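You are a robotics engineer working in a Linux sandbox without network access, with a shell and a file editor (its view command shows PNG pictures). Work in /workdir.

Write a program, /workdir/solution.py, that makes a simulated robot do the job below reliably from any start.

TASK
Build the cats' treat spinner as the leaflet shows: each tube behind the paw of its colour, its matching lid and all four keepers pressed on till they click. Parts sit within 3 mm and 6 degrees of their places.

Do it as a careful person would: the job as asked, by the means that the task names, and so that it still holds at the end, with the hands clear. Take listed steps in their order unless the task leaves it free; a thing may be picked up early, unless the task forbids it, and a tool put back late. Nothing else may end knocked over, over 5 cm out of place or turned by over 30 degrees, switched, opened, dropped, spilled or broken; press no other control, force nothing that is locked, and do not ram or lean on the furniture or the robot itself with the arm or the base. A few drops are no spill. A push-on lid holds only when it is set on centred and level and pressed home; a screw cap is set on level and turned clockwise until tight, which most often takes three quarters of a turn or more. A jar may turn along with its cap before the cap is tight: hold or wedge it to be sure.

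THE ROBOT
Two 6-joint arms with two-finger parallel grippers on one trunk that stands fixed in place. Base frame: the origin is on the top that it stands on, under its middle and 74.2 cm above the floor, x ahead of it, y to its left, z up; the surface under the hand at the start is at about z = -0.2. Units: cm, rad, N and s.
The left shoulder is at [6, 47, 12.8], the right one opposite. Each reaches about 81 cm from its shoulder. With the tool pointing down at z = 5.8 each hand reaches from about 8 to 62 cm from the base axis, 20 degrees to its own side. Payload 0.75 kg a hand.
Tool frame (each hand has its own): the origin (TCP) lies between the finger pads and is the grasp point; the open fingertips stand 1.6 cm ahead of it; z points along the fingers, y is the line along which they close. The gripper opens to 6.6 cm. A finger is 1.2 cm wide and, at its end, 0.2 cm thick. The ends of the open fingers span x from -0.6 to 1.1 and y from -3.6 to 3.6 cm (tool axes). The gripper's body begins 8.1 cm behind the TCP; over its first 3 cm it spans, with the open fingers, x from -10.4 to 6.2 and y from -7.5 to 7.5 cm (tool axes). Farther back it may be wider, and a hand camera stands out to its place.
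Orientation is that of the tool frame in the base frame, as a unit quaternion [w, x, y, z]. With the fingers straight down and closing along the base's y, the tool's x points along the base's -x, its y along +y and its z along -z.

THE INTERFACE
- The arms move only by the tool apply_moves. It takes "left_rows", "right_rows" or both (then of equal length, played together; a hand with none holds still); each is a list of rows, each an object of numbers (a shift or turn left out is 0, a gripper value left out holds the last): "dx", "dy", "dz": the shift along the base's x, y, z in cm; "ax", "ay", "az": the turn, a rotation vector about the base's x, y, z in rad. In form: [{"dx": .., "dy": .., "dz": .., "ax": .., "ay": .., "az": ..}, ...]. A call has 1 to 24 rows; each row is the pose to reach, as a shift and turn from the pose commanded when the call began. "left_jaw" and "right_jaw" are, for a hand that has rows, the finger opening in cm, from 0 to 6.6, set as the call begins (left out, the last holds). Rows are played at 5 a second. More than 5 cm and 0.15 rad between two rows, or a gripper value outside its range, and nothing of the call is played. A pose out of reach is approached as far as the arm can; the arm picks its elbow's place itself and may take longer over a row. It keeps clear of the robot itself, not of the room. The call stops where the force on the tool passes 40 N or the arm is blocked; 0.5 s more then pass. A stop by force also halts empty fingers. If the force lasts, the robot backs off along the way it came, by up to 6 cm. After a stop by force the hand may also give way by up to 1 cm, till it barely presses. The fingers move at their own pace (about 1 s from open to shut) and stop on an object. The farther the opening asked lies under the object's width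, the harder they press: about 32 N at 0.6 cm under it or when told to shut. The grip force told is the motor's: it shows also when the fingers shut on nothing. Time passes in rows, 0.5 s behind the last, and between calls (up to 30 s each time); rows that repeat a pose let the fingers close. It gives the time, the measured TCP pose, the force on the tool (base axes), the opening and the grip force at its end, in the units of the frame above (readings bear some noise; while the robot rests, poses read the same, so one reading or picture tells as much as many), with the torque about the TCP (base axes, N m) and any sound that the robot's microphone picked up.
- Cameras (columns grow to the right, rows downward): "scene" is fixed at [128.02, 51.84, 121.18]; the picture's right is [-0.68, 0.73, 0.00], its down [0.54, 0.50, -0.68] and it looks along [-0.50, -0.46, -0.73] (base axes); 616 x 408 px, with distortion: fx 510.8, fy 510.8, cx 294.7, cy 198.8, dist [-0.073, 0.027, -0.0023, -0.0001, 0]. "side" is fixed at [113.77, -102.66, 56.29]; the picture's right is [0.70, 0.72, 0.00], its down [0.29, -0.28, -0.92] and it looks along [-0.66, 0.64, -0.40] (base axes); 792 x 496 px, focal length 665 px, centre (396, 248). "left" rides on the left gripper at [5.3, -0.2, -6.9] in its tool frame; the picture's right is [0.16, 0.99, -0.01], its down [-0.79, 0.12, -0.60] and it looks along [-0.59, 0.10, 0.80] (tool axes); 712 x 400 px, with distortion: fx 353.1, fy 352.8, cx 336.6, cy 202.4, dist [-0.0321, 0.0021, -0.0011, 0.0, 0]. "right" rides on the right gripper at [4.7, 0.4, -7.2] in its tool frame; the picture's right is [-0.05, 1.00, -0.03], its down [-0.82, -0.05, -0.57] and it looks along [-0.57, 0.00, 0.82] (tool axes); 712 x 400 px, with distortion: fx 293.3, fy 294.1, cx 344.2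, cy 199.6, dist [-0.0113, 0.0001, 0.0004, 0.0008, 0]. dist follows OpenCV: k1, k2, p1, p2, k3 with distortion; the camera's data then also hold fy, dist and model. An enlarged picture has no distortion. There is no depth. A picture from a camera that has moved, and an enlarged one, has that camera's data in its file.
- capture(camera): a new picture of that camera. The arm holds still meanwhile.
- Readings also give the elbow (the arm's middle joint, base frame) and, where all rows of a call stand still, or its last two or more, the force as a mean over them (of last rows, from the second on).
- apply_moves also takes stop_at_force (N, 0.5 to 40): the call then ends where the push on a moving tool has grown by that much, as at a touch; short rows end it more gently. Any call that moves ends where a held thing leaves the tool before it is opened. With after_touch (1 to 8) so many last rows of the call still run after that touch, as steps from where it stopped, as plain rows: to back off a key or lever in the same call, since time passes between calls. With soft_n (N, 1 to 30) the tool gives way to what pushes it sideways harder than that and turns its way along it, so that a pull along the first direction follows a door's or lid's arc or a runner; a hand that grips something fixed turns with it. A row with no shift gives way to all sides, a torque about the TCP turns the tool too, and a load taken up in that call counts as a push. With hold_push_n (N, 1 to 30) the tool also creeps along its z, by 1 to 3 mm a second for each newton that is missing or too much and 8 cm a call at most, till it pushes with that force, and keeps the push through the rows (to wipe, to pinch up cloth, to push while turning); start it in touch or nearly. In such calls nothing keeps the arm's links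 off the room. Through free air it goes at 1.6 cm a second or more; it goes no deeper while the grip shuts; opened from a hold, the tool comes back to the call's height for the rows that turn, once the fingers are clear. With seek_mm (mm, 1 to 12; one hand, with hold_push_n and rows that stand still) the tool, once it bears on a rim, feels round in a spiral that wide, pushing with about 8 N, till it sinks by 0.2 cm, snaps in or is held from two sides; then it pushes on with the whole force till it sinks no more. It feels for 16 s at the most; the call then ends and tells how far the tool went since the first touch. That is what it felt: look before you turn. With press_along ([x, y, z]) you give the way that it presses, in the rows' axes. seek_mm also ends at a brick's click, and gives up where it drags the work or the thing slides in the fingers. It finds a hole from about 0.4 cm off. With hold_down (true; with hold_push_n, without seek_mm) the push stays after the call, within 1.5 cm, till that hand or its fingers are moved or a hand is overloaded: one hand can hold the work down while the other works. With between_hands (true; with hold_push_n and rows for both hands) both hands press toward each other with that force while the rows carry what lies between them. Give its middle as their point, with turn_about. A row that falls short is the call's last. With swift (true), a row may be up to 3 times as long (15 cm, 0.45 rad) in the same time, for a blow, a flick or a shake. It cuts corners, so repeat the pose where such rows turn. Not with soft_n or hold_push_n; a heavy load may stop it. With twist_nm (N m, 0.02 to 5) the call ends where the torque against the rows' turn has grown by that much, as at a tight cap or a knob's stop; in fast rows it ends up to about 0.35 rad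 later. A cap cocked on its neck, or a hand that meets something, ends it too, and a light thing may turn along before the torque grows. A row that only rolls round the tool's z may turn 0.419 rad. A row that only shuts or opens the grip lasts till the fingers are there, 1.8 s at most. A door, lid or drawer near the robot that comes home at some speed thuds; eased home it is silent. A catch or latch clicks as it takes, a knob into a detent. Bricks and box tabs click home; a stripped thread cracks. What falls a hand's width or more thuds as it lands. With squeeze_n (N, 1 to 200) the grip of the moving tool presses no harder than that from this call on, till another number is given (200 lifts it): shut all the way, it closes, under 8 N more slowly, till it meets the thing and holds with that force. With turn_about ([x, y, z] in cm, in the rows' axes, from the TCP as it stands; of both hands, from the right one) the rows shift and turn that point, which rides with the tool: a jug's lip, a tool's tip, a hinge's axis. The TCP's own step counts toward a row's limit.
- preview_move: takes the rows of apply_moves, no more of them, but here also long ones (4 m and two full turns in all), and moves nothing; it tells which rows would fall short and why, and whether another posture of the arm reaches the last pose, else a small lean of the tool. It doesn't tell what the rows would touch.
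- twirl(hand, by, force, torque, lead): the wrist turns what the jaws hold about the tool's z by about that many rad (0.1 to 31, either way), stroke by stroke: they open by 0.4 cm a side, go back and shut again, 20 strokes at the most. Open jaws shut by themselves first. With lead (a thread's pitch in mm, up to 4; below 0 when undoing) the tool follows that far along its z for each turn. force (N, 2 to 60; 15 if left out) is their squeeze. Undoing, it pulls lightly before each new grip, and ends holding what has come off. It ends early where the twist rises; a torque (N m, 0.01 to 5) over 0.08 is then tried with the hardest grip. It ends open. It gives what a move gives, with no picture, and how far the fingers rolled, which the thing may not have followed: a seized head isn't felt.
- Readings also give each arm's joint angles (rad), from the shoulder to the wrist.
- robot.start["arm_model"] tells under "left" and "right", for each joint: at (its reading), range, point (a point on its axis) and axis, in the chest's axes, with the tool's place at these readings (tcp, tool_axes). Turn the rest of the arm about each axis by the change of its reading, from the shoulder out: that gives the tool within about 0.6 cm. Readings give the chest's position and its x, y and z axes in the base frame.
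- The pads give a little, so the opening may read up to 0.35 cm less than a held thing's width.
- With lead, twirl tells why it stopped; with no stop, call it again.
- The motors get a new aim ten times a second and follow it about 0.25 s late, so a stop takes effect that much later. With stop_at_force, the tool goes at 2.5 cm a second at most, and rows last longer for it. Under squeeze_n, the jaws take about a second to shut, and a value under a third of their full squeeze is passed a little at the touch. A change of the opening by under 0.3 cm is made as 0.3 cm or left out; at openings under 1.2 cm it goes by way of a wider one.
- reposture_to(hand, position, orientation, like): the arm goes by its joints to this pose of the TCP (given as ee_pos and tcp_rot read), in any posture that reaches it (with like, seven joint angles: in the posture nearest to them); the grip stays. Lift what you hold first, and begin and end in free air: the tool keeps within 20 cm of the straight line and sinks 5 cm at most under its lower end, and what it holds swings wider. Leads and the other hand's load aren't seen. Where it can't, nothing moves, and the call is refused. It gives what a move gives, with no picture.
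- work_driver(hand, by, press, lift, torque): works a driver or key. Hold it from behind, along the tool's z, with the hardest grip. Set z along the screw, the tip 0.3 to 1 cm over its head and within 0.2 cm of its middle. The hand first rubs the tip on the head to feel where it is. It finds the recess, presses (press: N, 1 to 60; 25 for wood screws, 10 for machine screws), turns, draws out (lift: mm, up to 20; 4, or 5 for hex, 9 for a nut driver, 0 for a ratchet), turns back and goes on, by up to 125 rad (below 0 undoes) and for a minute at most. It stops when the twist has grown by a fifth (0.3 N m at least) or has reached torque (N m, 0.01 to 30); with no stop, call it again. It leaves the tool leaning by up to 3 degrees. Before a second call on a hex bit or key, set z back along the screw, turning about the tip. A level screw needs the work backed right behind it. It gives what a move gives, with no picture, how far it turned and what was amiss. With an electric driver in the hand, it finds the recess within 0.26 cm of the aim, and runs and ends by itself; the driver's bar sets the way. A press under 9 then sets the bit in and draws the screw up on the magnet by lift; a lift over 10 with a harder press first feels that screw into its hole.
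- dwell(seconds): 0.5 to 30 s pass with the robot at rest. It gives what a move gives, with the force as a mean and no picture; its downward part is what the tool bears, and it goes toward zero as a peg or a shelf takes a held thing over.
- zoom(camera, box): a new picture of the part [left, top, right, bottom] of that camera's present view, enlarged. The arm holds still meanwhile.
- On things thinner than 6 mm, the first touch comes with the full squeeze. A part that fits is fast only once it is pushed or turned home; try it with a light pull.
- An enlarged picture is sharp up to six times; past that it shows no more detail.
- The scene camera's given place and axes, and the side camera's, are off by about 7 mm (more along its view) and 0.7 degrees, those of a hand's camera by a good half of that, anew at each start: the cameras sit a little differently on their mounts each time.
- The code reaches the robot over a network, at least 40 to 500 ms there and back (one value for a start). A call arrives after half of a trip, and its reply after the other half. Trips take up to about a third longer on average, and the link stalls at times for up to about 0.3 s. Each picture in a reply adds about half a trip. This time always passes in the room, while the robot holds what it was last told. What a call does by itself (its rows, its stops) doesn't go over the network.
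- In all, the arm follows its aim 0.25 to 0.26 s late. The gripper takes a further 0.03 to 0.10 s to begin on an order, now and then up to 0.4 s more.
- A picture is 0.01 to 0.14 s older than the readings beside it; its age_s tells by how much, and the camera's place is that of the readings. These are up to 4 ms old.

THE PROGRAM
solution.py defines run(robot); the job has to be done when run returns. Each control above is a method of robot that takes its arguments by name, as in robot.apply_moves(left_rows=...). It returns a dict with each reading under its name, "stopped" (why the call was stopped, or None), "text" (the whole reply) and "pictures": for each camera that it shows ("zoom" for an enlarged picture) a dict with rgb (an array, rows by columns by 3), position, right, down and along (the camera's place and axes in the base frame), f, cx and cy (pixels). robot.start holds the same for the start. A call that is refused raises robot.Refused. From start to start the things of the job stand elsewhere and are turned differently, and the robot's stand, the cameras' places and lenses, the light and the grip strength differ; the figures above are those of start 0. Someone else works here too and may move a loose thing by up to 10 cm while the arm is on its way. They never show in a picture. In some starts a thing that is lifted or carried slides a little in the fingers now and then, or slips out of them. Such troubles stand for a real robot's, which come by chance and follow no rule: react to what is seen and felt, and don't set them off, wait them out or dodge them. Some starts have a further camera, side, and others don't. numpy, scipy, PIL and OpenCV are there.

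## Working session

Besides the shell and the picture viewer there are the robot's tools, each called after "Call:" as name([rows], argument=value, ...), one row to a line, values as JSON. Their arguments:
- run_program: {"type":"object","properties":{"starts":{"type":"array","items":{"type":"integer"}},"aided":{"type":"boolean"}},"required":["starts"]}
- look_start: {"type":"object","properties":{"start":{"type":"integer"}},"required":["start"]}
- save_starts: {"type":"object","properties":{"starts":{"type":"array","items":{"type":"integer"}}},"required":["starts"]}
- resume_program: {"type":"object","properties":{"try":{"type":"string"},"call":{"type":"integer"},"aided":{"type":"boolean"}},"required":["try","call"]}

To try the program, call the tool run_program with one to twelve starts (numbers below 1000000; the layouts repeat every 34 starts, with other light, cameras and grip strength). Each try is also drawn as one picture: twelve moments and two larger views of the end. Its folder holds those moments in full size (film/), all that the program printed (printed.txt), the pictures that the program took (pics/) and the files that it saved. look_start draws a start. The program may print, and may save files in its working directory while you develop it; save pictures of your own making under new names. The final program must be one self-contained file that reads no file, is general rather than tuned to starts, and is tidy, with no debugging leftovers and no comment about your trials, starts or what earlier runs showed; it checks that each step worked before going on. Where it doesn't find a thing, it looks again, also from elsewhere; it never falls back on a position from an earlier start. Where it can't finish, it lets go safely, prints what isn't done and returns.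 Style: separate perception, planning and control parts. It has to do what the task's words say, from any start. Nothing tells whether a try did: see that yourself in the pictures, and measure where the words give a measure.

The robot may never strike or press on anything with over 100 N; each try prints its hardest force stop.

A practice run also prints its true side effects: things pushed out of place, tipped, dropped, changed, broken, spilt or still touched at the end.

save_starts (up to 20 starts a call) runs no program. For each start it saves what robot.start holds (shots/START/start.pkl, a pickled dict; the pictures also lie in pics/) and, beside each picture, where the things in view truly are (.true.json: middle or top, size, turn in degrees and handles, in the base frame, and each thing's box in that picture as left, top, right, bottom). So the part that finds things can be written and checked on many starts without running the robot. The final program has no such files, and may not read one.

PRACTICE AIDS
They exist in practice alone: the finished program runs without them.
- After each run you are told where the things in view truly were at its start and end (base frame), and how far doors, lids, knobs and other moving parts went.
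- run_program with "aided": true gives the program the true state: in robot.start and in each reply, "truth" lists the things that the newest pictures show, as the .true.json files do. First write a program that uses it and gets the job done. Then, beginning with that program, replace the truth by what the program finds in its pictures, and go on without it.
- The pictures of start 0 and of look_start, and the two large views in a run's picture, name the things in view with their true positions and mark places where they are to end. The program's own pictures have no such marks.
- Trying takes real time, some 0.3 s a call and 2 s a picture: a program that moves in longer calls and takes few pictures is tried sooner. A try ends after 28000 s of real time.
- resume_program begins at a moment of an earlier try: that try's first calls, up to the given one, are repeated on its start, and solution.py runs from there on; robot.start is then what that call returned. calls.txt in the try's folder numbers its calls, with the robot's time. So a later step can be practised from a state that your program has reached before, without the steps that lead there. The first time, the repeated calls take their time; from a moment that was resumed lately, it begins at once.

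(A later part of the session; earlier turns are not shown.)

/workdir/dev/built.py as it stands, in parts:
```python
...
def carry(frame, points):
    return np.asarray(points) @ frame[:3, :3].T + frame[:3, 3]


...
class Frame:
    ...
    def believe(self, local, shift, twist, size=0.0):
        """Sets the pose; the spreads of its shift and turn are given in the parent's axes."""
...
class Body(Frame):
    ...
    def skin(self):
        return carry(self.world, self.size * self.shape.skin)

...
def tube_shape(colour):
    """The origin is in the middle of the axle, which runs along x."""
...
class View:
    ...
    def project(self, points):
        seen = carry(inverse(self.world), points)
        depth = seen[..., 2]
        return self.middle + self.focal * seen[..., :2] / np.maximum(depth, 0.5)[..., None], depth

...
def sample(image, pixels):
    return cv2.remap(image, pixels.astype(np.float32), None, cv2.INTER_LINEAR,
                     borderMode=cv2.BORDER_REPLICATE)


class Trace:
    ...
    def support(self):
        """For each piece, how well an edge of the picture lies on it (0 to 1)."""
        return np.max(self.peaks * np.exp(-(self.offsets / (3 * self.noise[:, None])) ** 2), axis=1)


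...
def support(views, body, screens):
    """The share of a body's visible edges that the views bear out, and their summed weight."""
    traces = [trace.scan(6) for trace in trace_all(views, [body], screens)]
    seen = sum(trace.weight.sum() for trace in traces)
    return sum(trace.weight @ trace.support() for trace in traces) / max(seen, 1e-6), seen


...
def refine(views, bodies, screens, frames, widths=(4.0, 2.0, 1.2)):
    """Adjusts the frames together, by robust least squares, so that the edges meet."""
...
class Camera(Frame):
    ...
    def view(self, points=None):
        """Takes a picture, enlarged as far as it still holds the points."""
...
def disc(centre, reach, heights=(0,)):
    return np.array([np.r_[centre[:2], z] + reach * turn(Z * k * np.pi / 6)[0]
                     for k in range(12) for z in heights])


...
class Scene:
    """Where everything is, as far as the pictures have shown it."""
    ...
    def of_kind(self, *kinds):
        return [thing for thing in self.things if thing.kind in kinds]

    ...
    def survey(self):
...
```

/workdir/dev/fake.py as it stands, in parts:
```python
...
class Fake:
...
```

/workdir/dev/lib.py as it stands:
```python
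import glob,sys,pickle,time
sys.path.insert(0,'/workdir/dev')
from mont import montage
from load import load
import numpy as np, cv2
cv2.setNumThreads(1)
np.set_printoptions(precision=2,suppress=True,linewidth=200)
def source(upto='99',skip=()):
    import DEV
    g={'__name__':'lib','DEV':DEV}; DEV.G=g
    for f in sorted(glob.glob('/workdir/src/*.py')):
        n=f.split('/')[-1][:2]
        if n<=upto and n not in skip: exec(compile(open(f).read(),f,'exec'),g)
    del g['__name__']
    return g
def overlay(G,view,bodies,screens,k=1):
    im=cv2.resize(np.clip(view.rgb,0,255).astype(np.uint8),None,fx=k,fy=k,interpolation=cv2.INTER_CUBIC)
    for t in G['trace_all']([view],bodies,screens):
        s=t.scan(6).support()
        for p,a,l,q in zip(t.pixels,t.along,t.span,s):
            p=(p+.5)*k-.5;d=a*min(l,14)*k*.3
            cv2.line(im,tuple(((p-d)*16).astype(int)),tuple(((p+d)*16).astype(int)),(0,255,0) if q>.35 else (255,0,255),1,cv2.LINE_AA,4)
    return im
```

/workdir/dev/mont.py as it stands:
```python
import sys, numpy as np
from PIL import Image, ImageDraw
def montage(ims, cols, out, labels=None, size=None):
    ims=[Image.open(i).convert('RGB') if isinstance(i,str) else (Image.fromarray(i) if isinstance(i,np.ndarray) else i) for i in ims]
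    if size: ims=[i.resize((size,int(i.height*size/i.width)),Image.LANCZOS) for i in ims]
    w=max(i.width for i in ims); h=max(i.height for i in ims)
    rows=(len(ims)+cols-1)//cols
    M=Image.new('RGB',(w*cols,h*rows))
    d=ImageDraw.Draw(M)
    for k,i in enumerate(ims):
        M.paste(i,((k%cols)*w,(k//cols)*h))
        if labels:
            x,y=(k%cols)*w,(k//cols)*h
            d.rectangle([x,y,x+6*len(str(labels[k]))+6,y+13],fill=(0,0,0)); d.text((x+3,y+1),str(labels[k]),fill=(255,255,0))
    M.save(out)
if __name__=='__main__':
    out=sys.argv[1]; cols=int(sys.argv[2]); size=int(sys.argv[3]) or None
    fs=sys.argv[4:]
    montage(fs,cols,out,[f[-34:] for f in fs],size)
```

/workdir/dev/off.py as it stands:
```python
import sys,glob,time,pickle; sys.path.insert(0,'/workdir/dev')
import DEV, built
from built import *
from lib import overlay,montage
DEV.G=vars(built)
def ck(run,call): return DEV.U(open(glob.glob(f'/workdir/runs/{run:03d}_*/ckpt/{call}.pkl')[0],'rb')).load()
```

```bash
cd /workdir && dev/log -1 route | awk '/plan tube/{f=1} f||/RELEASED|route|Error|Trouble|END|runs/'
```

```text
runs/019_start2022
 RELEASED [10.55 -.06 .87] .12 TRUE err [-.03 -.07 .01] tilt 0 foot,top [.85 13.83]
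plan tube take [. .44] put [inf .29] direct 2.11
GRIP tube teal right tilt 50.0 w 3.95 [.16 -.59 3.65] 2.11 True
 look 8 c193 t=269 own .67/402 tool [-. -.02 .29] tray [. .41 .41] tube [.63 .58 .67]
 look 9 c197 t=272 own .65/388 tool [-.04 .02 .1] tray [.01 .42 .42] tube [.65 .54 .69]
 width 3.78 3.95 open 6.15
 look 10 c205 t=283 own .43/61 tool [-.19 -.08 -.08] tray [.01 .45 .31] tube [.62 .47 .62]
 look 11 c210 t=292 own .54/191 tool [-.1 -.19 -.03] board [.88 .81 .] tube [.51 .48 .6]
 part-goal [.06 -.06 5.45] [-.49 -.31 .33] grip [.02 -.03 -.05 -.69 .46 .4] base lean .0 TRUE err [.13 -.02 .15] tilt 0 foot,top [9.78 19.85]
 look 12 c214 t=296 own .57/187 tool [-.04 .01 -.06] board [.87 .81 .] tube [.54 .48 .59]
 part-goal [.1 -.09 4.28] [-.3 -.52 -.18] grip [.01 -.03 -.04 -.5 .5 .62] base lean .0 TRUE err [.17 -.06 .19] tilt 1 foot,top [8.66 18.82]
 part-goal [.17 .05 2.4] [-.17 -.16 -.26] grip [.01 -.03 -.04 -.5 .5 .62] base lean .0 TRUE err [.08 -.05 .1] tilt 1 foot,top [6.96 17.03]
 look 13 c222 t=307 own .51/165 tool [-.01 -.02 .05] board [.82 .71 .62] tube [.53 .51 .52]
 part-goal [.13 .16 .06] [1.02 .09 -.38] grip [.03 -. -.1 -.87 .05 .34] base lean .0 TRUE err [. -.07 .07] tilt 1 foot,top [4.8 14.86]
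 look 14 c228 t=314 own .59/395 tool [.05 .01 -.11] board [.82 .79 .55] tube [.58 .61 .61] moved .13
 RELEASED [-7.08 -.01 11.49] .56 TRUE err [.15 -.05 .15] tilt 0 foot,top [4.8 14.77]
== ckpt 228 t=314 real 160
plan tube take [. inf] put [1.33 .16] direct 2.06
GRIP tube orange left tilt 60.0 w 3.95 [-.49 .49 3.47] 2.06 True
 look 15 c235 t=330 own .60/586 tool [.17 -.4 -.6] tray [.14 .59 .05] tube [.7 .71 .62]
 look 16 c239 t=334 own .60/510 tool [-.07 -.04 -.01] tray [.17 .51 .04] tube [.55 .71 .65]
 width 3.84 3.95 open 6.15
 look 17 c249 t=347 own .61/442 tool [-.06 -.05 .1] tray [.31 .39 .01] tube [.43 .71 .75]
 look 18 c254 t=355 own .66/134 tool [-.46 .59 .33] board [.83 .77 .] tube [.59 .7 .74]
 part-goal [.07 -.77 4.88] [.75 .61 -.59] grip [-.05 -.03 -.11 -.58 -.07 .15] base lean .0 TRUE err [.06 -.01 .18] tilt 1 foot,top [9.22 19.38]
 look 19 c258 t=358 own .66/159 tool [.02 -.1 .06] board [.8 .76 .] tube [.54 .66 .7]
 part-goal [.02 -.05 3.61] [-1.22 .76 -.06] grip [-.04 .01 -.15 -.11 -.67 -.5] base lean .0 TRUE err [.06 -.08 .21] tilt 1 foot,top [8.09 18.16]
 part-goal [.02 .13 2.77] [-.22 -.03 .24] grip [-.04 .01 -.15 -.11 -.67 -.5] base lean .0 TRUE err [.07 .01 .17] tilt 0 foot,top [7.34 17.31]
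 look 20 c265 t=369 own .72/154 tool [.01 -.15 -.03] board [.77 .73 .26] tube [.7 .77 .66]
 part-goal [.25 -.09 .1] [.07 .2 1.41] grip [-.13 .09 -.02 -.69 .59 -.73] base lean .0 TRUE err [-.01 -.07 .2] tilt 0 foot,top [4.8 14.77]
 look 21 c271 t=376 own .65/244 tool [-.05 .01 .19] board [.79 .77 .08] tube [.68 .66 .57]
 RELEASED [-.18 .1 11.52] .56 TRUE err [.02 -.09 .18] tilt 0 foot,top [4.8 14.77]
== ckpt 271 t=376 real 221
plan tube take [. inf] put [.37 .11] direct .81
GRIP tube yellow left tilt 42.0 w 3.95 [-.38 .38 3.76] .81 True
 look 22 c275 t=382 own .64/608 tool [.19 -.26 -.33] tray [.01 .47 .28] tube [.71 .68 .6]
 look 23 c279 t=385 own .67/599 tool [.01 .06 .02] tray [.01 .47 .32] tube [.69 .7 .58]
 width 3.87 3.95 open 6.15
 look 24 c286 t=395 own .63/369 tool [.01 -. -.02] tray [.01 .42 .03] tube [.7 .68 .56]
 look 25 c290 t=402 own .65/347 tool [-.13 .04 -.04] board [.81 .72 .67] tube [.57 .66 .46]
 part-goal [-.18 -.35 4.84] [-.55 .5 -.71] grip [-.09 .01 -.06 .58 -.6 -.44] base lean .0 TRUE err [-.02 -.04 .24] tilt 0 foot,top [9.22 19.29]
 look 26 c294 t=405 own .66/355 tool [.06 .04 .05] board [.81 .75 .71] tube [.48 .62 .47]
 part-goal [-.18 -.03 3.77] [.08 .61 -.15] grip [-.1 -.01 -.03 .56 -.38 -.3] base lean .0 TRUE err [. -.03 .17] tilt 1 foot,top [8.18 18.25]
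 part-goal [.07 .15 2.51] [.01 -.12 .17] grip [-.1 -.01 -.03 .56 -.38 -.3] base lean .0 TRUE err [.03 -.07 .11] tilt 1 foot,top [7.06 17.12]
 look 27 c301 t=415 own .69/296 tool [.06 -.12 -.05] board [.8 .72 .74] tube [.36 .77 .43]
 part-goal [.22 -.14 .04] [.92 -.11 -.05] grip [-.21 .04 .07 .45 1.09 .15] base lean .0 TRUE err [-.14 -.07 .15] tilt 1 foot,top [4.8 14.86]
 look 28 c307 t=422 own .58/500 tool [-.02 .01 .03] board [.83 .7 .66] tube [.39 .71 .3] moved .21
 RELEASED [6.96 .07 11.47] .6 TRUE err [-.08 -.09 .14] tilt 0 foot,top [4.8 14.77]
== ckpt 307 t=422 real 273
plan keeper take [inf .03] put [inf 1.58] direct 2.01
GRIP keeper dark right tilt 50.0 w 4.48 [.96 -. 1.57] 2.01 True
 look 29 c314 t=436 own .63/734 tool [.14 -.19 -.19] tray [.52 .56 .53] keeper [.85 .91 .95]
 look 30 c318 t=440 own .61/727 tool [.04 -.03 -.06] tray [.55 .55 .53] keeper [.86 .89 .88]
 width 4.35 4.48 open 6.6
 look 31 c326 t=451 own .56/421 tool [-.05 -. -.05] tray [.6 .57 .55] keeper [.72 .88 .81]
 look 32 c331 t=461 own .76/48 tool [.01 .05 .01] board [.82 .78 .] upright [.76 .86 .69] keeper [.93 .78 .85]
 part-goal [.26 -.28 3.31] [-.37 -.83 .85] grip [-.18 -.02 -.34 -.69 .03 -.42] base lean .21 TRUE err [.18 -.01 .19] tilt 1 foot,top [15.33 18.25]
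 look 33 c336 t=466 own .68/58 tool [-.13 . .05] board [.8 .78 .] upright [.76 .85 .51] keeper [.85 .78 .86]
 part-goal [.14 .06 2.07] [.4 -1.35 -.43] grip [-.12 -.03 -.47 -.21 1.35 -.19] base lean .17 TRUE err [.17 .02 .16] tilt 0 foot,top [14.11 17.12]
 part-goal [.02 .03 .78] [.03 -.22 .04] grip [-.12 -.03 -.47 -.21 1.35 -.19] base lean .17 TRUE err [.1 -. .16] tilt 1 foot,top [12.89 15.9]
 look 34 c342 t=473 own .64/58 tool [-.02 .04 .03] board [.8 .77 .] upright [.81 .87 .] keeper [.92 .73 .83]
 part-goal [.01 -.05 .1] [-.08 -.36 -.56] grip [-.17 .02 -.42 -.09 2.27 -.18] base lean .28 TRUE err [.16 .05 .18] tilt 2 foot,top [12.32 15.24]
 press 5.0 [-1.7, -1.6, 10.6] [. -.05 -.05]
 > 344 479.9 apply_moves {'right_rows': 7} [60.3 -15.31 16.46] F [-5.5, -5.1, 13.7] w 4.35 heard: snap
 press 10.0 [-5.5, -5.1, 13.7] [-.06 -. -.13]
 press 15.0 [-4.6, -5.3, 18.3] [-.07 -.02 -.14]
 press 20.0 [-4.0, -5.0, 22.5] [-.07 -.02 -.14]
 press 25.0 [-5.3, -5.8, 28.8] [-.05 -.06 -.14]
 press 30.0 [-4.2, -4.1, 32.7] [-.07 -.07 -.14]
 look 35 c352 t=490 own .56/59 tool [-. -.02 -.02] board [.81 .75 .] upright [.78 .88 .] keeper [.95 .75 .82]
 part-goal [.04 -.02 -.01] [.26 -1.35 -1.] grip [-.19 .03 -.44 -.01 2.78 -.43] base lean .19 TRUE err [.16 .01 .17] tilt 0 foot,top [12.23 15.15]
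 look 36 c358 t=497 own .71/94 tool [. -.01 -.01] board [.81 .76 .] keeper [.95 .79 .74]
 RELEASED [.08 -.05 13.03] 1.43 TRUE err [.13 .05 .17] tilt 0 foot,top [12.23 15.15]
== ckpt 358 t=497 real 358
plan keeper take [inf .03] put [inf .27] direct .59
GRIP keeper dark right tilt 42.0 w 4.48 [.84 -. 1.68] .59 True
 look 37 c363 t=508 own .64/671 tool [.08 -.02 .] tray [.57 .56 .42] keeper [.83 .88 .94]
 look 38 c367 t=511 own .63/673 tool [-.05 -.02 -.07] tray [.59 .59 .43] keeper [.84 .82 .94]
 width 4.35 4.48 open 6.6
 look 39 c374 t=521 own .58/481 tool [-.03 -.01 -.03] tray [.64 .59 .43] keeper [.76 .77 .81]
 look 40 c379 t=531 own .62/181 tool [-.02 . -.04] board [.83 .76 .44] upright [.69 .8 .72] keeper [.91 .73 .65]
 part-goal [.26 .04 3.58] [-.21 -1.39 .25] grip [-.06 -. -.13 -.1 1.48 -.24] base lean .15 TRUE err [.14 .02 .16] tilt 1 foot,top [15.52 18.44]
 look 41 c383 t=535 own .66/153 tool [.01 .01 .01] board [.83 .76 .57] upright [.72 .8 .8] keeper [.6 .84 .65]
 part-goal [-. .02 2.23] [-.1 .13 -.3] grip [-.06 -.03 -.13 -.03 .88 -.19] base lean .22 TRUE err [.1 .01 .21] tilt 0 foot,top [14.3 17.22]
 part-goal [-.08 .05 .87] [-.03 .26 -.2] grip [-.06 -.03 -.13 -.03 .88 -.19] base lean .22 TRUE err [.16 -.05 .15] tilt 0 foot,top [12.98 15.9]
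 look 42 c390 t=544 own .70/187 tool [-.03 -.04 .07] board [.82 .76 .46] upright [.75 .91 .] keeper [.71 .71 .69]
 part-goal [-.04 .05 .1] [-.05 1.45 .76] grip [.01 .01 -.22 -.44 .62 -1.02] base lean .75 TRUE err [.04 -.07 .18] tilt 1 foot,top [12.32 15.24]
 press 5.0 [3.4, 4.4, 11.5] [-.04 . -.02]
 press 10.0 [-2.3, -2.9, 13.0] [-.16 .05 -.02]
 > 393 552.5 apply_moves {'right_rows': 6} [53.45 -12.51 16.74] F [-4.7, -5.4, 17.8] w 4.35 heard: snap
 press 15.0 [-4.7, -5.4, 17.8] [-.24 .05 -.11]
 press 20.0 [-1.1, -2.9, 24.9] [-.21 .1 -.13]
 press 25.0 [1.0, 1.1, 29.1] [-.22 .11 -.13]
 press 30.0 [-.5, -1.5, 34.2] [-.24 .06 -.18]
 look 43 c400 t=560 own .70/197 tool [-.06 -.03 .07] board [.81 .77 .38] upright [.73 .9 .] keeper [.75 .71 .55]
 part-goal [.05 .07 .01] [-.23 .51 1.31] grip [-.01 .03 -.34 -.75 .59 -1.23] base lean .17 TRUE err [.13 -.05 .19] tilt 0 foot,top [12.23 15.15]
 look 44 c406 t=568 own .66/258 tool [-.06 -.04 -.] board [.82 .75 .49] keeper [.75 .88 .66] moved .10
 RELEASED [-. .02 13.06] 1.6 TRUE err [.1 -.03 .2] tilt 0 foot,top [12.23 15.15]
== ckpt 406 t=568 real 444
plan keeper take [inf .04] put [1.72 .19] direct .41
GRIP keeper dark right tilt 33.0 w 4.48 [-.68 . 1.77] .41 True
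 look 45 c411 t=578 own .66/541 tool [-.03 -.01 -.03] tray [.66 .57 .28] keeper [.65 .79 .91]
 look 46 c415 t=581 own .66/558 tool [.03 -.04 .01] tray [.66 .57 .39] keeper [.66 .78 .92]
 width 4.35 4.48 open 6.6
 look 47 c422 t=591 own .63/379 tool [.03 -. -.04] tray [.65 .6 .3] keeper [.84 .75 .95]
 look 48 c427 t=601 own .64/273 tool [.04 -.01 -.05] board [.81 .77 .69] moved .10 upright [.74 .85 .71] keeper [.83 .87 .74]
 part-goal [-.22 -.05 3.54] [-.31 .34 .9] grip [-.01 -.01 .09 -1.54 .07 .51] base lean .03 TRUE err [.04 -.01 .21] tilt 0 foot,top [15.52 18.44]
 look 49 c431 t=605 own .65/274 tool [.06 -.03 -.02] board [.81 .77 .71] upright [.77 .85 .74] keeper [.76 .81 .76]
 part-goal [-.03 -.04 2.41] [.57 .28 .31] grip [-.02 -.03 .11 -2.09 .52 .48] base lean .06 TRUE err [.04 .02 .17] tilt 0 foot,top [14.49 17.4]
 part-goal [-.01 . 1.01] [.12 .11 -.04] grip [-.02 -.03 .11 -2.09 .52 .48] base lean .06 TRUE err [.07 .05 .17] tilt 1 foot,top [13.17 16.09]
 look 50 c437 t=613 own .58/255 tool [-. -.02 .03] board [.81 .77 .4] upright [.8 .88 .06] keeper [.49 .66 .61]
 part-goal [-.01 .01 .1] [-.05 -2.24 .13] grip [.07 -. .01 -1.64 -1.23 .36] base lean .23 TRUE err [.02 -.05 .16] tilt 1 foot,top [12.32 15.24]
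 press 5.0 [.8, .6, 9.8] [.01 -.01 -.01]
 press 10.0 [1.6, 3.3, 15.4] [-.04 -. -.01]
 press 15.0 [-.3, -.2, 20.0] [-.07 .02 -.02]
 > 441 623.6 apply_moves {'right_rows': 6} [46.76 -9.74 16.89] F [-.8, -2.7, 23.3] w 4.35 heard: snap
 press 20.0 [-.8, -2.7, 23.3] [-.14 -.01 -.1]
 press 25.0 [1.9, .7, 28.6] [-.13 .03 -.12]
 press 30.0 [-3.2, -5.9, 31.8] [-.19 .07 -.19]
 look 51 c447 t=629 own .59/248 tool [-.05 -.01 .06] board [.78 .77 .42] upright [.79 .86 .] keeper [.63 .65 .6]
 part-goal [.02 -.02 .04] [-.23 -3.35 .2] grip [.09 -. -.17 -1.1 -3.91 .23] base lean .59 TRUE err [.06 -.11 .2] tilt 1 foot,top [12.23 15.15]
 look 52 c453 t=636 own .63/354 tool [-.02 -.03 -.03] board [.81 .77 .72] keeper [.73 .85 .67] moved .21
 RELEASED [.16 -.01 13.07] 2.49 TRUE err [.1 -.05 .19] tilt 0 foot,top [12.23 15.15]
== ckpt 453 t=636 real 530
plan keeper take [inf .07] put [.24 .13] direct .31
GRIP keeper dark right tilt 24.0 w 4.48 [-.51 . 1.83] .31 True
 look 53 c457 t=643 own .84/50 tool [-.1 .03 -.03] tray [.64 .57 .59] moved .12 keeper [.85 .85 .92]
 look 54 c461 t=647 own .85/49 tool [-.02 -.04 .06] tray [.61 .57 .58] keeper [.84 .86 .93]
 width 4.35 4.48 open 6.6
 look 55 c468 t=656 own .57/11 tool [-.07 .03 -.03] tray [.63 .56 .57] keeper [.84 .87 .78]
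 look 56 c472 t=662 own .62/373 tool [.02 .04 -.04] board [.82 .7 .77] upright [.85 .81 .69] keeper [.89 .82 .86]
 part-goal [-.3 .01 3.34] [-.88 -.24 .17] grip [-.02 .01 -.05 .65 .5 -.03] base lean .54 TRUE err [-.01 -.07 .21] tilt 0 foot,top [15.33 18.25]
 look 57 c476 t=666 own .64/385 tool [.04 .02 -.03] board [.81 .72 .77] upright [.83 .81 .61] keeper [.79 .84 .72]
 part-goal [-.03 -.03 2.33] [.13 -.07 .14] grip [-.02 .01 -.06 .43 -.06 -.21] base lean .55 TRUE err [-.07 . .19] tilt 1 foot,top [14.39 17.31]
 part-goal [-.01 -.07 .9] [.23 -.09 -.07] grip [-.02 .01 -.06 .43 -.06 -.21] base lean .55 TRUE err [-.08 -.04 .06] tilt 1 foot,top [13.08 15.99]
 look 58 c482 t=673 own .65/372 tool [.02 .01 -.04] board [.8 .73 .76] upright [.84 .87 .69] keeper [.58 .7 .72]
 part-goal [.07 .02 .12] [.79 -4.39 -.77] grip [. . -.07 .45 -3.92 .7] base lean .8 TRUE err [.02 -.06 .18] tilt 1 foot,top [12.32 15.24]
 press 5.0 [1.2, 2.2, 11.1] [-.03 .01 -.01]
 press 10.0 [.1, .5, 15.3] [-.05 . -.02]
 > 485 681.3 apply_moves {'right_rows': 5} [40.46 -7.06 16.62] F [-1.3, -2.3, 19.0] w 4.35 heard: snap
 press 15.0 [-1.3, -2.3, 19.0] [-.13 . -.11]
 press 20.0 [-.5, -2.2, 22.2] [-.14 -.01 -.11]
 press 25.0 [-1.2, -3.8, 28.4] [-.14 .02 -.12]
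 press 30.0 [1.0, -1.6, 33.8] [-.14 .04 -.12]
 look 59 c492 t=688 own .62/375 tool [.03 . -.02] board [.83 .71 .69] upright [.84 .86 .69] keeper [.57 .64 .73]
 part-goal [.03 -.05 .11] [-.49 -3.63 -.27] grip [-.03 -.04 -.08 1.06 -3.53 .02] base lean .49 TRUE err [-.06 -.12 .17] tilt 0 foot,top [12.32 15.24]
 look 60 c498 t=696 own .65/507 tool [-.01 . -.09] board [.82 .69 .7] keeper [.65 .91 .86] moved .11
 RELEASED [-.08 .02 13.05] 3.01 TRUE err [.01 -.1 .17] tilt 1 foot,top [12.23 15.15]
== ckpt 498 t=696 real 604
plan lid take [.33 inf] put [inf .39] direct inf
GRIP lid teal left tilt 12.0 w 4.76 [-.2 . 1.99] 4.68 False
 look 61 c504 t=708 own .76/147 tool [.21 .35 -.01] tray [.45 .69 .55] lid [.74 .76 .76]
 look 62 c508 t=711 own .72/140 tool [.06 .03 -.06] tray [.44 .68 .66] lid [.7 .76 .67]
 width 4.65 4.76 open 6.16
 look 63 c520 t=727 own .72/109 tool [.08 .02 .01] tray [.43 .69 .73] lid [.64 .6 .59]
 look 64 c524 t=732 own .69/196 tool [.03 -.02 .02] tray [.02 .28 .01] lid [.51 .71 .52]
 part-goal [.11 -.3 2.91] [-1.01 .92 -.15] grip [-.01 .02 -.1 1.38 .22 -.29] base lean .0 TRUE err [-.05 .04 .03] tilt 1 foot,top [3.2 4.61]
 look 65 c540 t=753 own .69/295 tool [.05 -.01 .01] tray [.01 .22 .01] lid [.65 .66 .74] moved .40
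 RELEASED [37.05 8.91 1.02] 12.83 TRUE err [-.18 .06 .02] tilt 14 foot,top [.28 3.01]
== ckpt 540 t=753 real 671
plan lid take [.01 3.56] put [inf .39] direct 5.07
GRIP lid teal left tilt .0 w 4.76 [-. . 1.92] 4.32 False
 look 66 c544 t=758 own .71/336 tool [-. -.01 -.01] tray [.01 .23 .03] lid [.55 .7 .72]
 look 67 c548 t=761 own .70/286 tool [.04 . .05] tray [.01 .24 .02] lid [.41 .73 .72]
 width 4.68 4.76 open 5.96
 look 68 c557 t=774 own .63/224 tool [-.02 .01 -.01] tray [.01 .18 .05] lid [.49 .77 .59]
 look 69 c561 t=778 own .58/52 tool [.04 -.03 .06] tray [.01 .26 .03] lid [.54 .74 .59]
 part-goal [-.02 .11 2.35] [-.6 .48 .09] grip [.1 .02 .1 -.13 .61 -.] base lean .0 TRUE err [-.14 .12 -.04] tilt 1 foot,top [2.73 4.05]
 look 70 c569 t=789 own .64/200 tool [-.04 -. -.04] tray [.03 .24 .02] lid [.59 .61 .88] moved .20
 RELEASED [37.11 8.76 1.02] 12.83 TRUE err [-.11 .11 -.08] tilt 15 foot,top [.19 3.1]
== ckpt 569 t=789 real 720
plan lid take [.01 inf] put [inf .39] direct inf
GRIP lid teal left tilt .0 w 4.76 [-. . 1.92] 4.31 False
 look 71 c573 t=793 own .69/383 tool [-.02 -.1 -.08] tray [.01 .23 .02] lid [.61 .63 .75]
 look 72 c577 t=797 own .69/313 tool [-.01 . -.03] tray [.01 .25 .02] lid [.42 .63 .73]
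 width 4.56 4.76 open 5.96
 look 73 c589 t=813 own .65/222 tool [-.02 .02 .] tray [.02 .22 .06] lid [.44 .76 .56]
 look 74 c593 t=818 own .53/56 tool [-.02 -.02 -.] tray [.01 .24 .02] lid [.59 .72 .59]
 part-goal [-.18 -.15 2.84] [-.09 .54 -.01] grip [.02 .02 .06 -.36 .09 -.] base lean .0 TRUE err [-.12 .14 -.05] tilt 0 foot,top [3.2 4.52]
 look 75 c601 t=828 own .64/206 tool [-.01 -.01 -.01] tray [.01 .23 .03] lid [.66 .62 .88] moved .34
 RELEASED [37.21 8.65 1.03] 13.13 TRUE err [-.2 .09 -.07] tilt 15 foot,top [.19 3.1]
== ckpt 601 t=828 real 773
plan lid take [.01 inf] put [inf .39] direct inf
GRIP lid teal left tilt .0 w 4.76 [-. . 1.92] 4.31 False
 look 76 c605 t=833 own .69/383 tool [.08 -.02 -.01] tray [.01 .23 .02] lid [.64 .64 .74]
 look 77 c609 t=837 own .70/302 tool [-.01 -. -.] tray [.02 .24 .03] lid [.42 .68 .7]
 width 4.68 4.76 open 5.96
 look 78 c616 t=847 own .62/221 tool [-.02 . -.] tray [.01 .22 .03] lid [.56 .78 .6]
 look 79 c620 t=852 own .53/54 tool [.01 -.01 .02] tray [.01 .27 .03] lid [.62 .69 .59]
 part-goal [-.06 .18 2.75] [-.34 .37 .1] grip [.25 .02 .05 -.22 -.28 -.] base lean .0 TRUE err [-.13 .11 -.03] tilt 1 foot,top [3.1 4.42]
 look 80 c628 t=863 own .64/198 tool [-.05 -.01 -.05] tray [.02 .24 .03] lid [.67 .59 .91] moved .21
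 RELEASED [37.2 8.71 1.01] 12.56 TRUE err [-.21 .05 -.09] tilt 15 foot,top [.28 3.01]
== ckpt 628 t=863 real 821
plan lid take [.01 2.91] put [inf .39] direct 3.52
GRIP lid teal right tilt 42.0 w 4.76 [-. -.64 1.84] 3.52 True
 look 81 c635 t=879 own .71/114 tool [-.2 -.04 .12] tray [.01 .24 .34] lid [.74 .63 .75]
 look 82 c639 t=882 own .65/91 tool [-. -.04 .08] tray [.01 .19 .35] lid [.74 .61 .7]
 width 4.59 4.76 open 6.36
 look 83 c650 t=897 own .72/39 tool [-.14 -.02 .1] tray [.01 .24 .17] lid [.73 .64 .67]
 look 84 c655 t=908 own .72/62 tool [-.06 .02 .06] board [.83 .79 .] tube [.35 .64 .62] moved .11 lid [.65 .65 .66]
 part-goal [-.12 -.25 2.64] [-.14 -.47 .17] grip [.37 -.01 .1 .47 -1.34 -.43] base lean .44 TRUE err [.18 .01 .08] tilt 2 foot,top [16.28 17.78]
 look 85 c659 t=912 own .69/50 tool [-.05 -.01 -.01] board [.83 .79 .] tube [.32 .58 .55] lid [.62 .67 .63]
 part-goal [-.09 -.07 1.59] [-1.45 -.15 .05] grip [.34 -.01 .08 .48 -.08 -.44] base lean .28 TRUE err [.14 .03 .14] tilt 2 foot,top [15.24 16.75]
 part-goal [-. -.01 .16] [.05 -.22 .] grip [.34 -.01 .08 .48 -.08 -.44] base lean .28 TRUE err [.17 -.06 .1] tilt 1 foot,top [14.02 15.33]
 look 86 c666 t=920 own .59/69 tool [.03 .05 -.08] board [.8 .75 .13] tube [.16 .66 .26] lid [.57 .82 .78]
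 part-goal [-.13 .04 .07] [.19 .16 -.23] grip [.28 .02 .16 .71 .15 -.64] base lean .59 TRUE err [.07 -.03 .11] tilt 1 foot,top [13.92 15.24]
 press 5.0 [4.4, 2.7, 12.9] [.04 -.01 -.02]
 press 10.0 [1.9, 2.0, 16.9] [.03 . -.03]
 > 669 929.6 apply_moves {'right_rows': 7} [57.32 -14.03 17.04] F [-1.9, -2.3, 19.6] w 4.59 heard: snap
 press 15.0 [-1.9, -2.3, 19.6] [-.02 -.03 -.15]
 press 20.0 [1.2, .0, 22.1] [-.1 -.14 -1.02]
 press 25.0 [2.8, 2.4, 33.1] [.05 -.14 -1.05]
 press 30.0 [3.7, 3.8, 37.5] [.09 -.15 -1.08]
 look 87 c676 t=938 own .56/100 tool [-.01 .03 -.03] board [.83 .76 .33] tube [.18 .44 .32] lid [.59 .39 .37]
Traceback (most recent call last):
 File "/workdir/dev/built.py", line 1554, in watch
 return scene.look(hand, disc(place, 8, (0, 16)), loose)
 ~~~~~~~~~~^^^^^^^^^^^^^^^^^^^^^^^^^^^^^^^^^^^^^^
 File "/workdir/dev/built.py", line 1129, in look
 raise Trouble(f"the {body.kind} is not where it should be")
built.Trouble: the tube is not where it should be

== ckpt 676 t=938 real 939
END calls 676 real 939 cpu 67
```

```bash
cd /workdir && R=runs/019_start2022/look; python3 dev/mont.py view/a.png 1 1800 $R/015.jpg $R/028.jpg $R/065.jpg $R/085.jpg
```

```text
(no output)
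```

View /workdir/view/a.png

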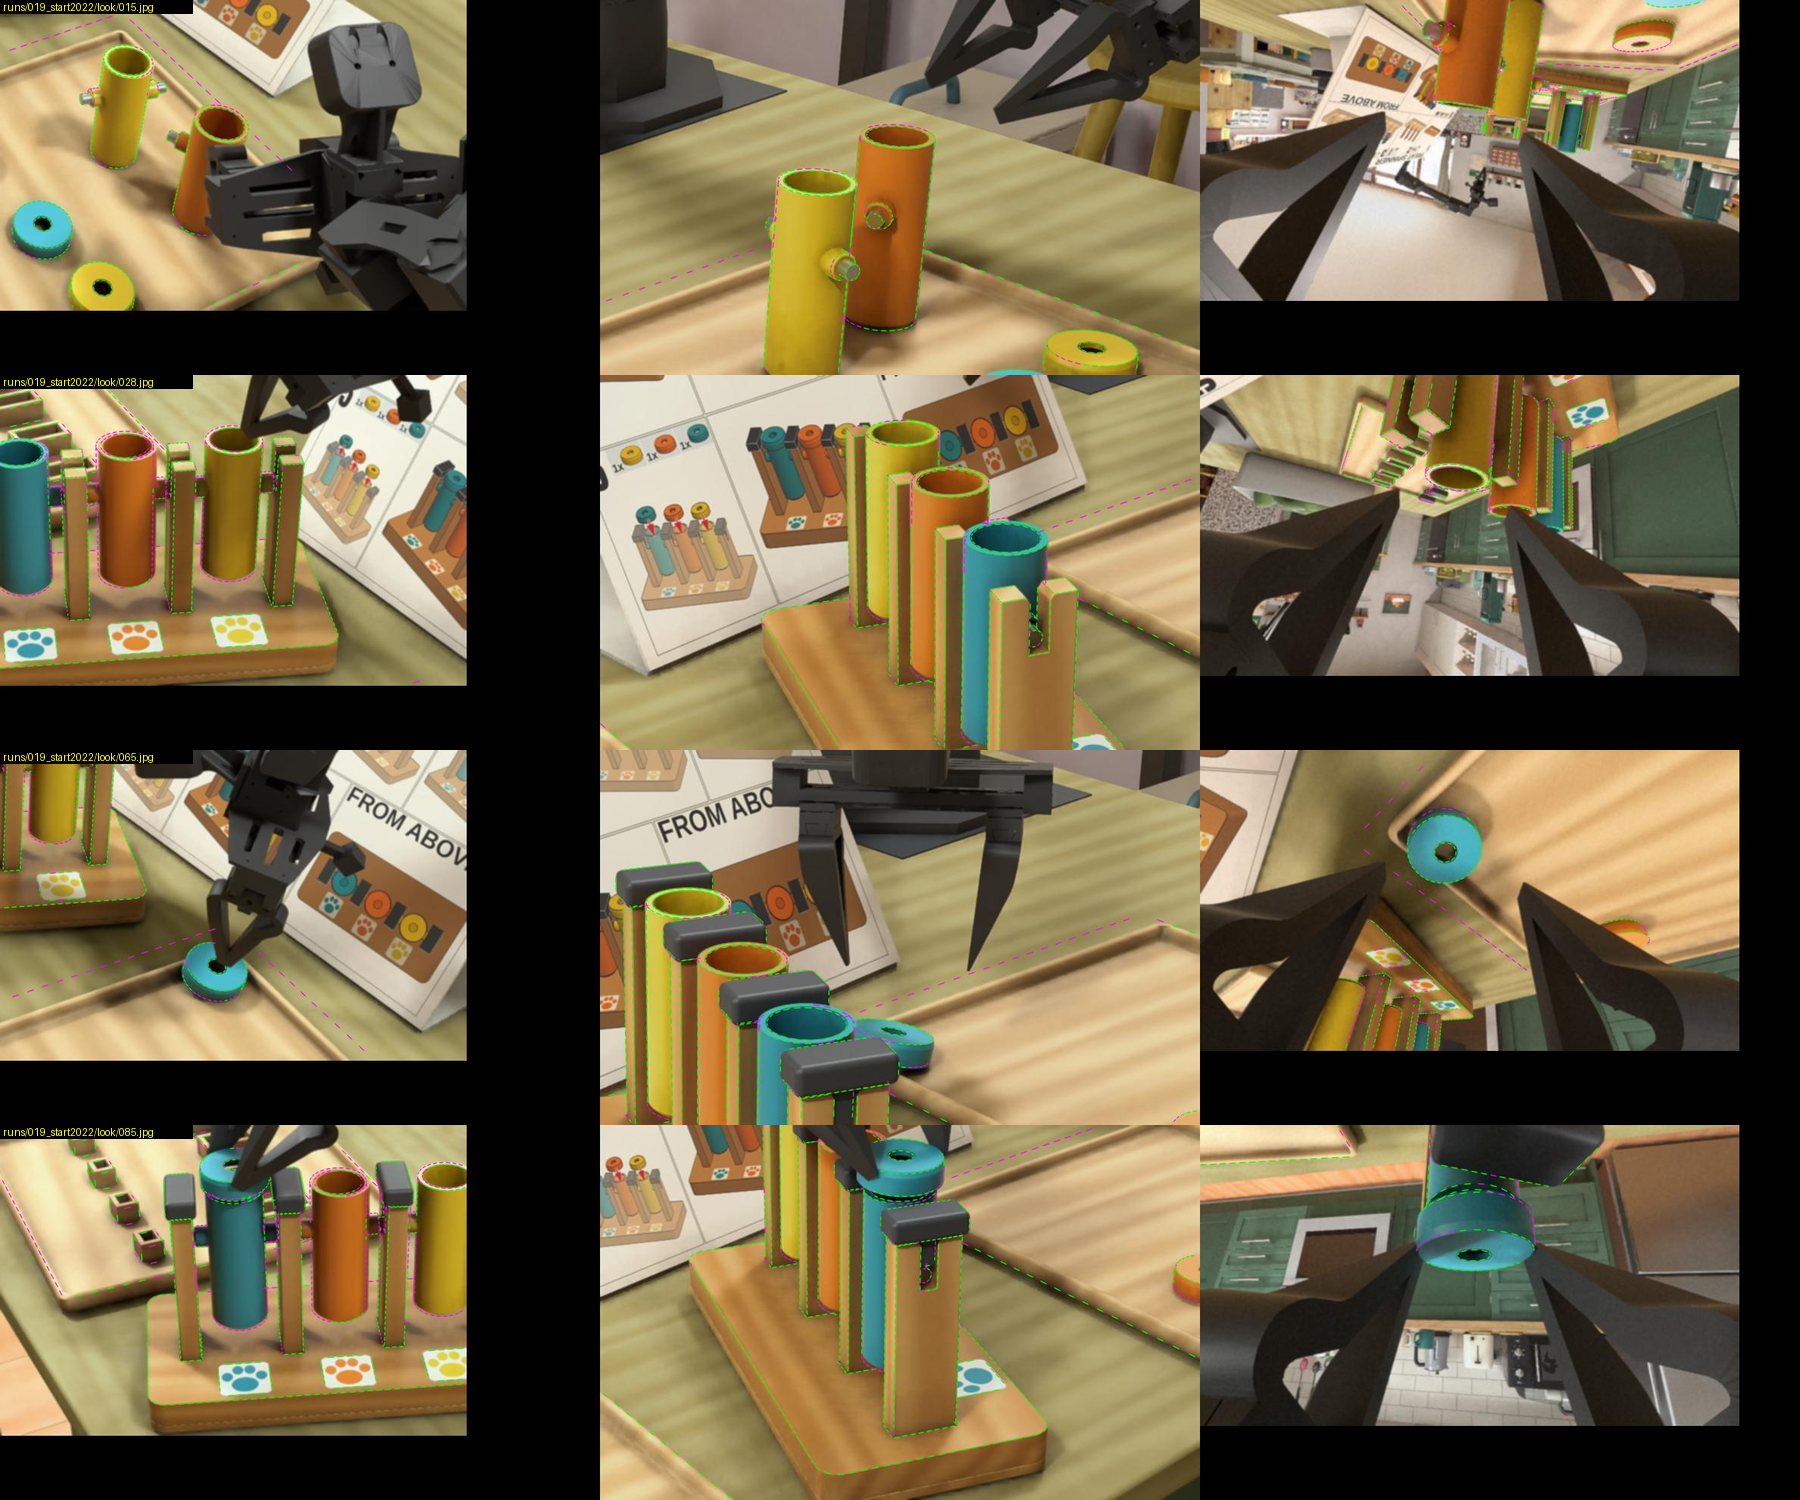

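```bash
cd /workdir/dev && cat > t_tray.py <<'EOF'
from off import *; from fake import Fake
DEV.quiet=True; ims=[]
for n in (3,7,35,107,1015,2022):
    R=Fake(n); S=Scene(R); S.survey(); t=S.of_kind('tray')[1]
    views=[c.view(disc(t.place,24)) for c in S.cameras]
    g=np.linspace(-20,20,400); P=carry(t.world,np.stack([*np.meshgrid(g,g),np.full((400,400),1.4)],-1))
    im=np.clip(sample(views[0].rgb,views[0].project(P)[0]),0,255).astype(np.uint8).copy()
    for k in range(0,400,50): im[k,::4]=255; im[::4,k]=255
    cv2.putText(im,f'{n} s={S.board.size:.3f}',(5,20),0,.6,(0,0,255),2); ims.append(im)
    out=[]
    for tube in S.of_kind('tube'):
        vs=[c.view(tube.skin()) for c in S.cameras]; r=[]
        for rad in(1.75,1.8,1.85,1.9):
            built.TUBE_RADIUS=rad; tube.shape=tube_shape(tube.shape.tone); tube.believe(tube.local,.1,.01); refine(vs,[tube],S.screens,[tube]); r.append(support(vs,tube,S.screens)[0])
        out.append(r)
    built.TUBE_RADIUS=1.85
    print(n,S.board.size,np.mean(out,0),[(t['name'],t['size']) for t in R.truth if 'tray' in t['name'] or 'bask' in t['name']],[t['size'] for t in R.truth if 'tube' in t['name']][:1])
montage(ims,3,'../view/a.png')
EOF
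python3 t_tray.py; sed -n 1,19p mont.py
```

```text
3 1.087842885882021 [0.42 0.5  0.61 0.6 ] [] [[7.4, 4.1, 10.7]]
7 0.9820182411463253 [0.44 0.51 0.58 0.54] [] [[6.7, 3.7, 9.8]]
35 1.0763687106728255 [0.4  0.51 0.59 0.58] [] [[7.3, 4.0, 10.6]]
107 1.0157277858132598 [0.43 0.51 0.6  0.63] [] [[7.0, 3.8, 10.1]]
1015 1.0499454727609803 [0.35 0.41 0.49 0.53] [] [[7.1, 3.9, 10.3]]
2022 1.0711576761869102 [0.44 0.54 0.62 0.64] [] [[7.3, 4.0, 10.6]]
import sys, numpy as np
from PIL import Image, ImageDraw
def montage(ims, cols, out, labels=None, size=None):
    ims=[Image.open(i).convert('RGB') if isinstance(i,str) else (Image.fromarray(i) if isinstance(i,np.ndarray) else i) for i in ims]
    if size: ims=[i.resize((size,int(i.height*size/i.width)),Image.LANCZOS) for i in ims]
    w=max(i.width for i in ims); h=max(i.height for i in ims)
    rows=(len(ims)+cols-1)//cols
    M=Image.new('RGB',(w*cols,h*rows))
    d=ImageDraw.Draw(M)
    for k,i in enumerate(ims):
        M.paste(i,((k%cols)*w,(k//cols)*h))
        if labels:
            x,y=(k%cols)*w,(k//cols)*h
            d.rectangle([x,y,x+6*len(str(labels[k]))+6,y+13],fill=(0,0,0)); d.text((x+3,y+1),str(labels[k]),fill=(255,255,0))
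    M.save(out)
if __name__=='__main__':
    out=sys.argv[1]; cols=int(sys.argv[2]); size=int(sys.argv[3]) or None
    fs=sys.argv[4:]
    montage(fs,cols,out,[f[-34:] for f in fs],size)
```

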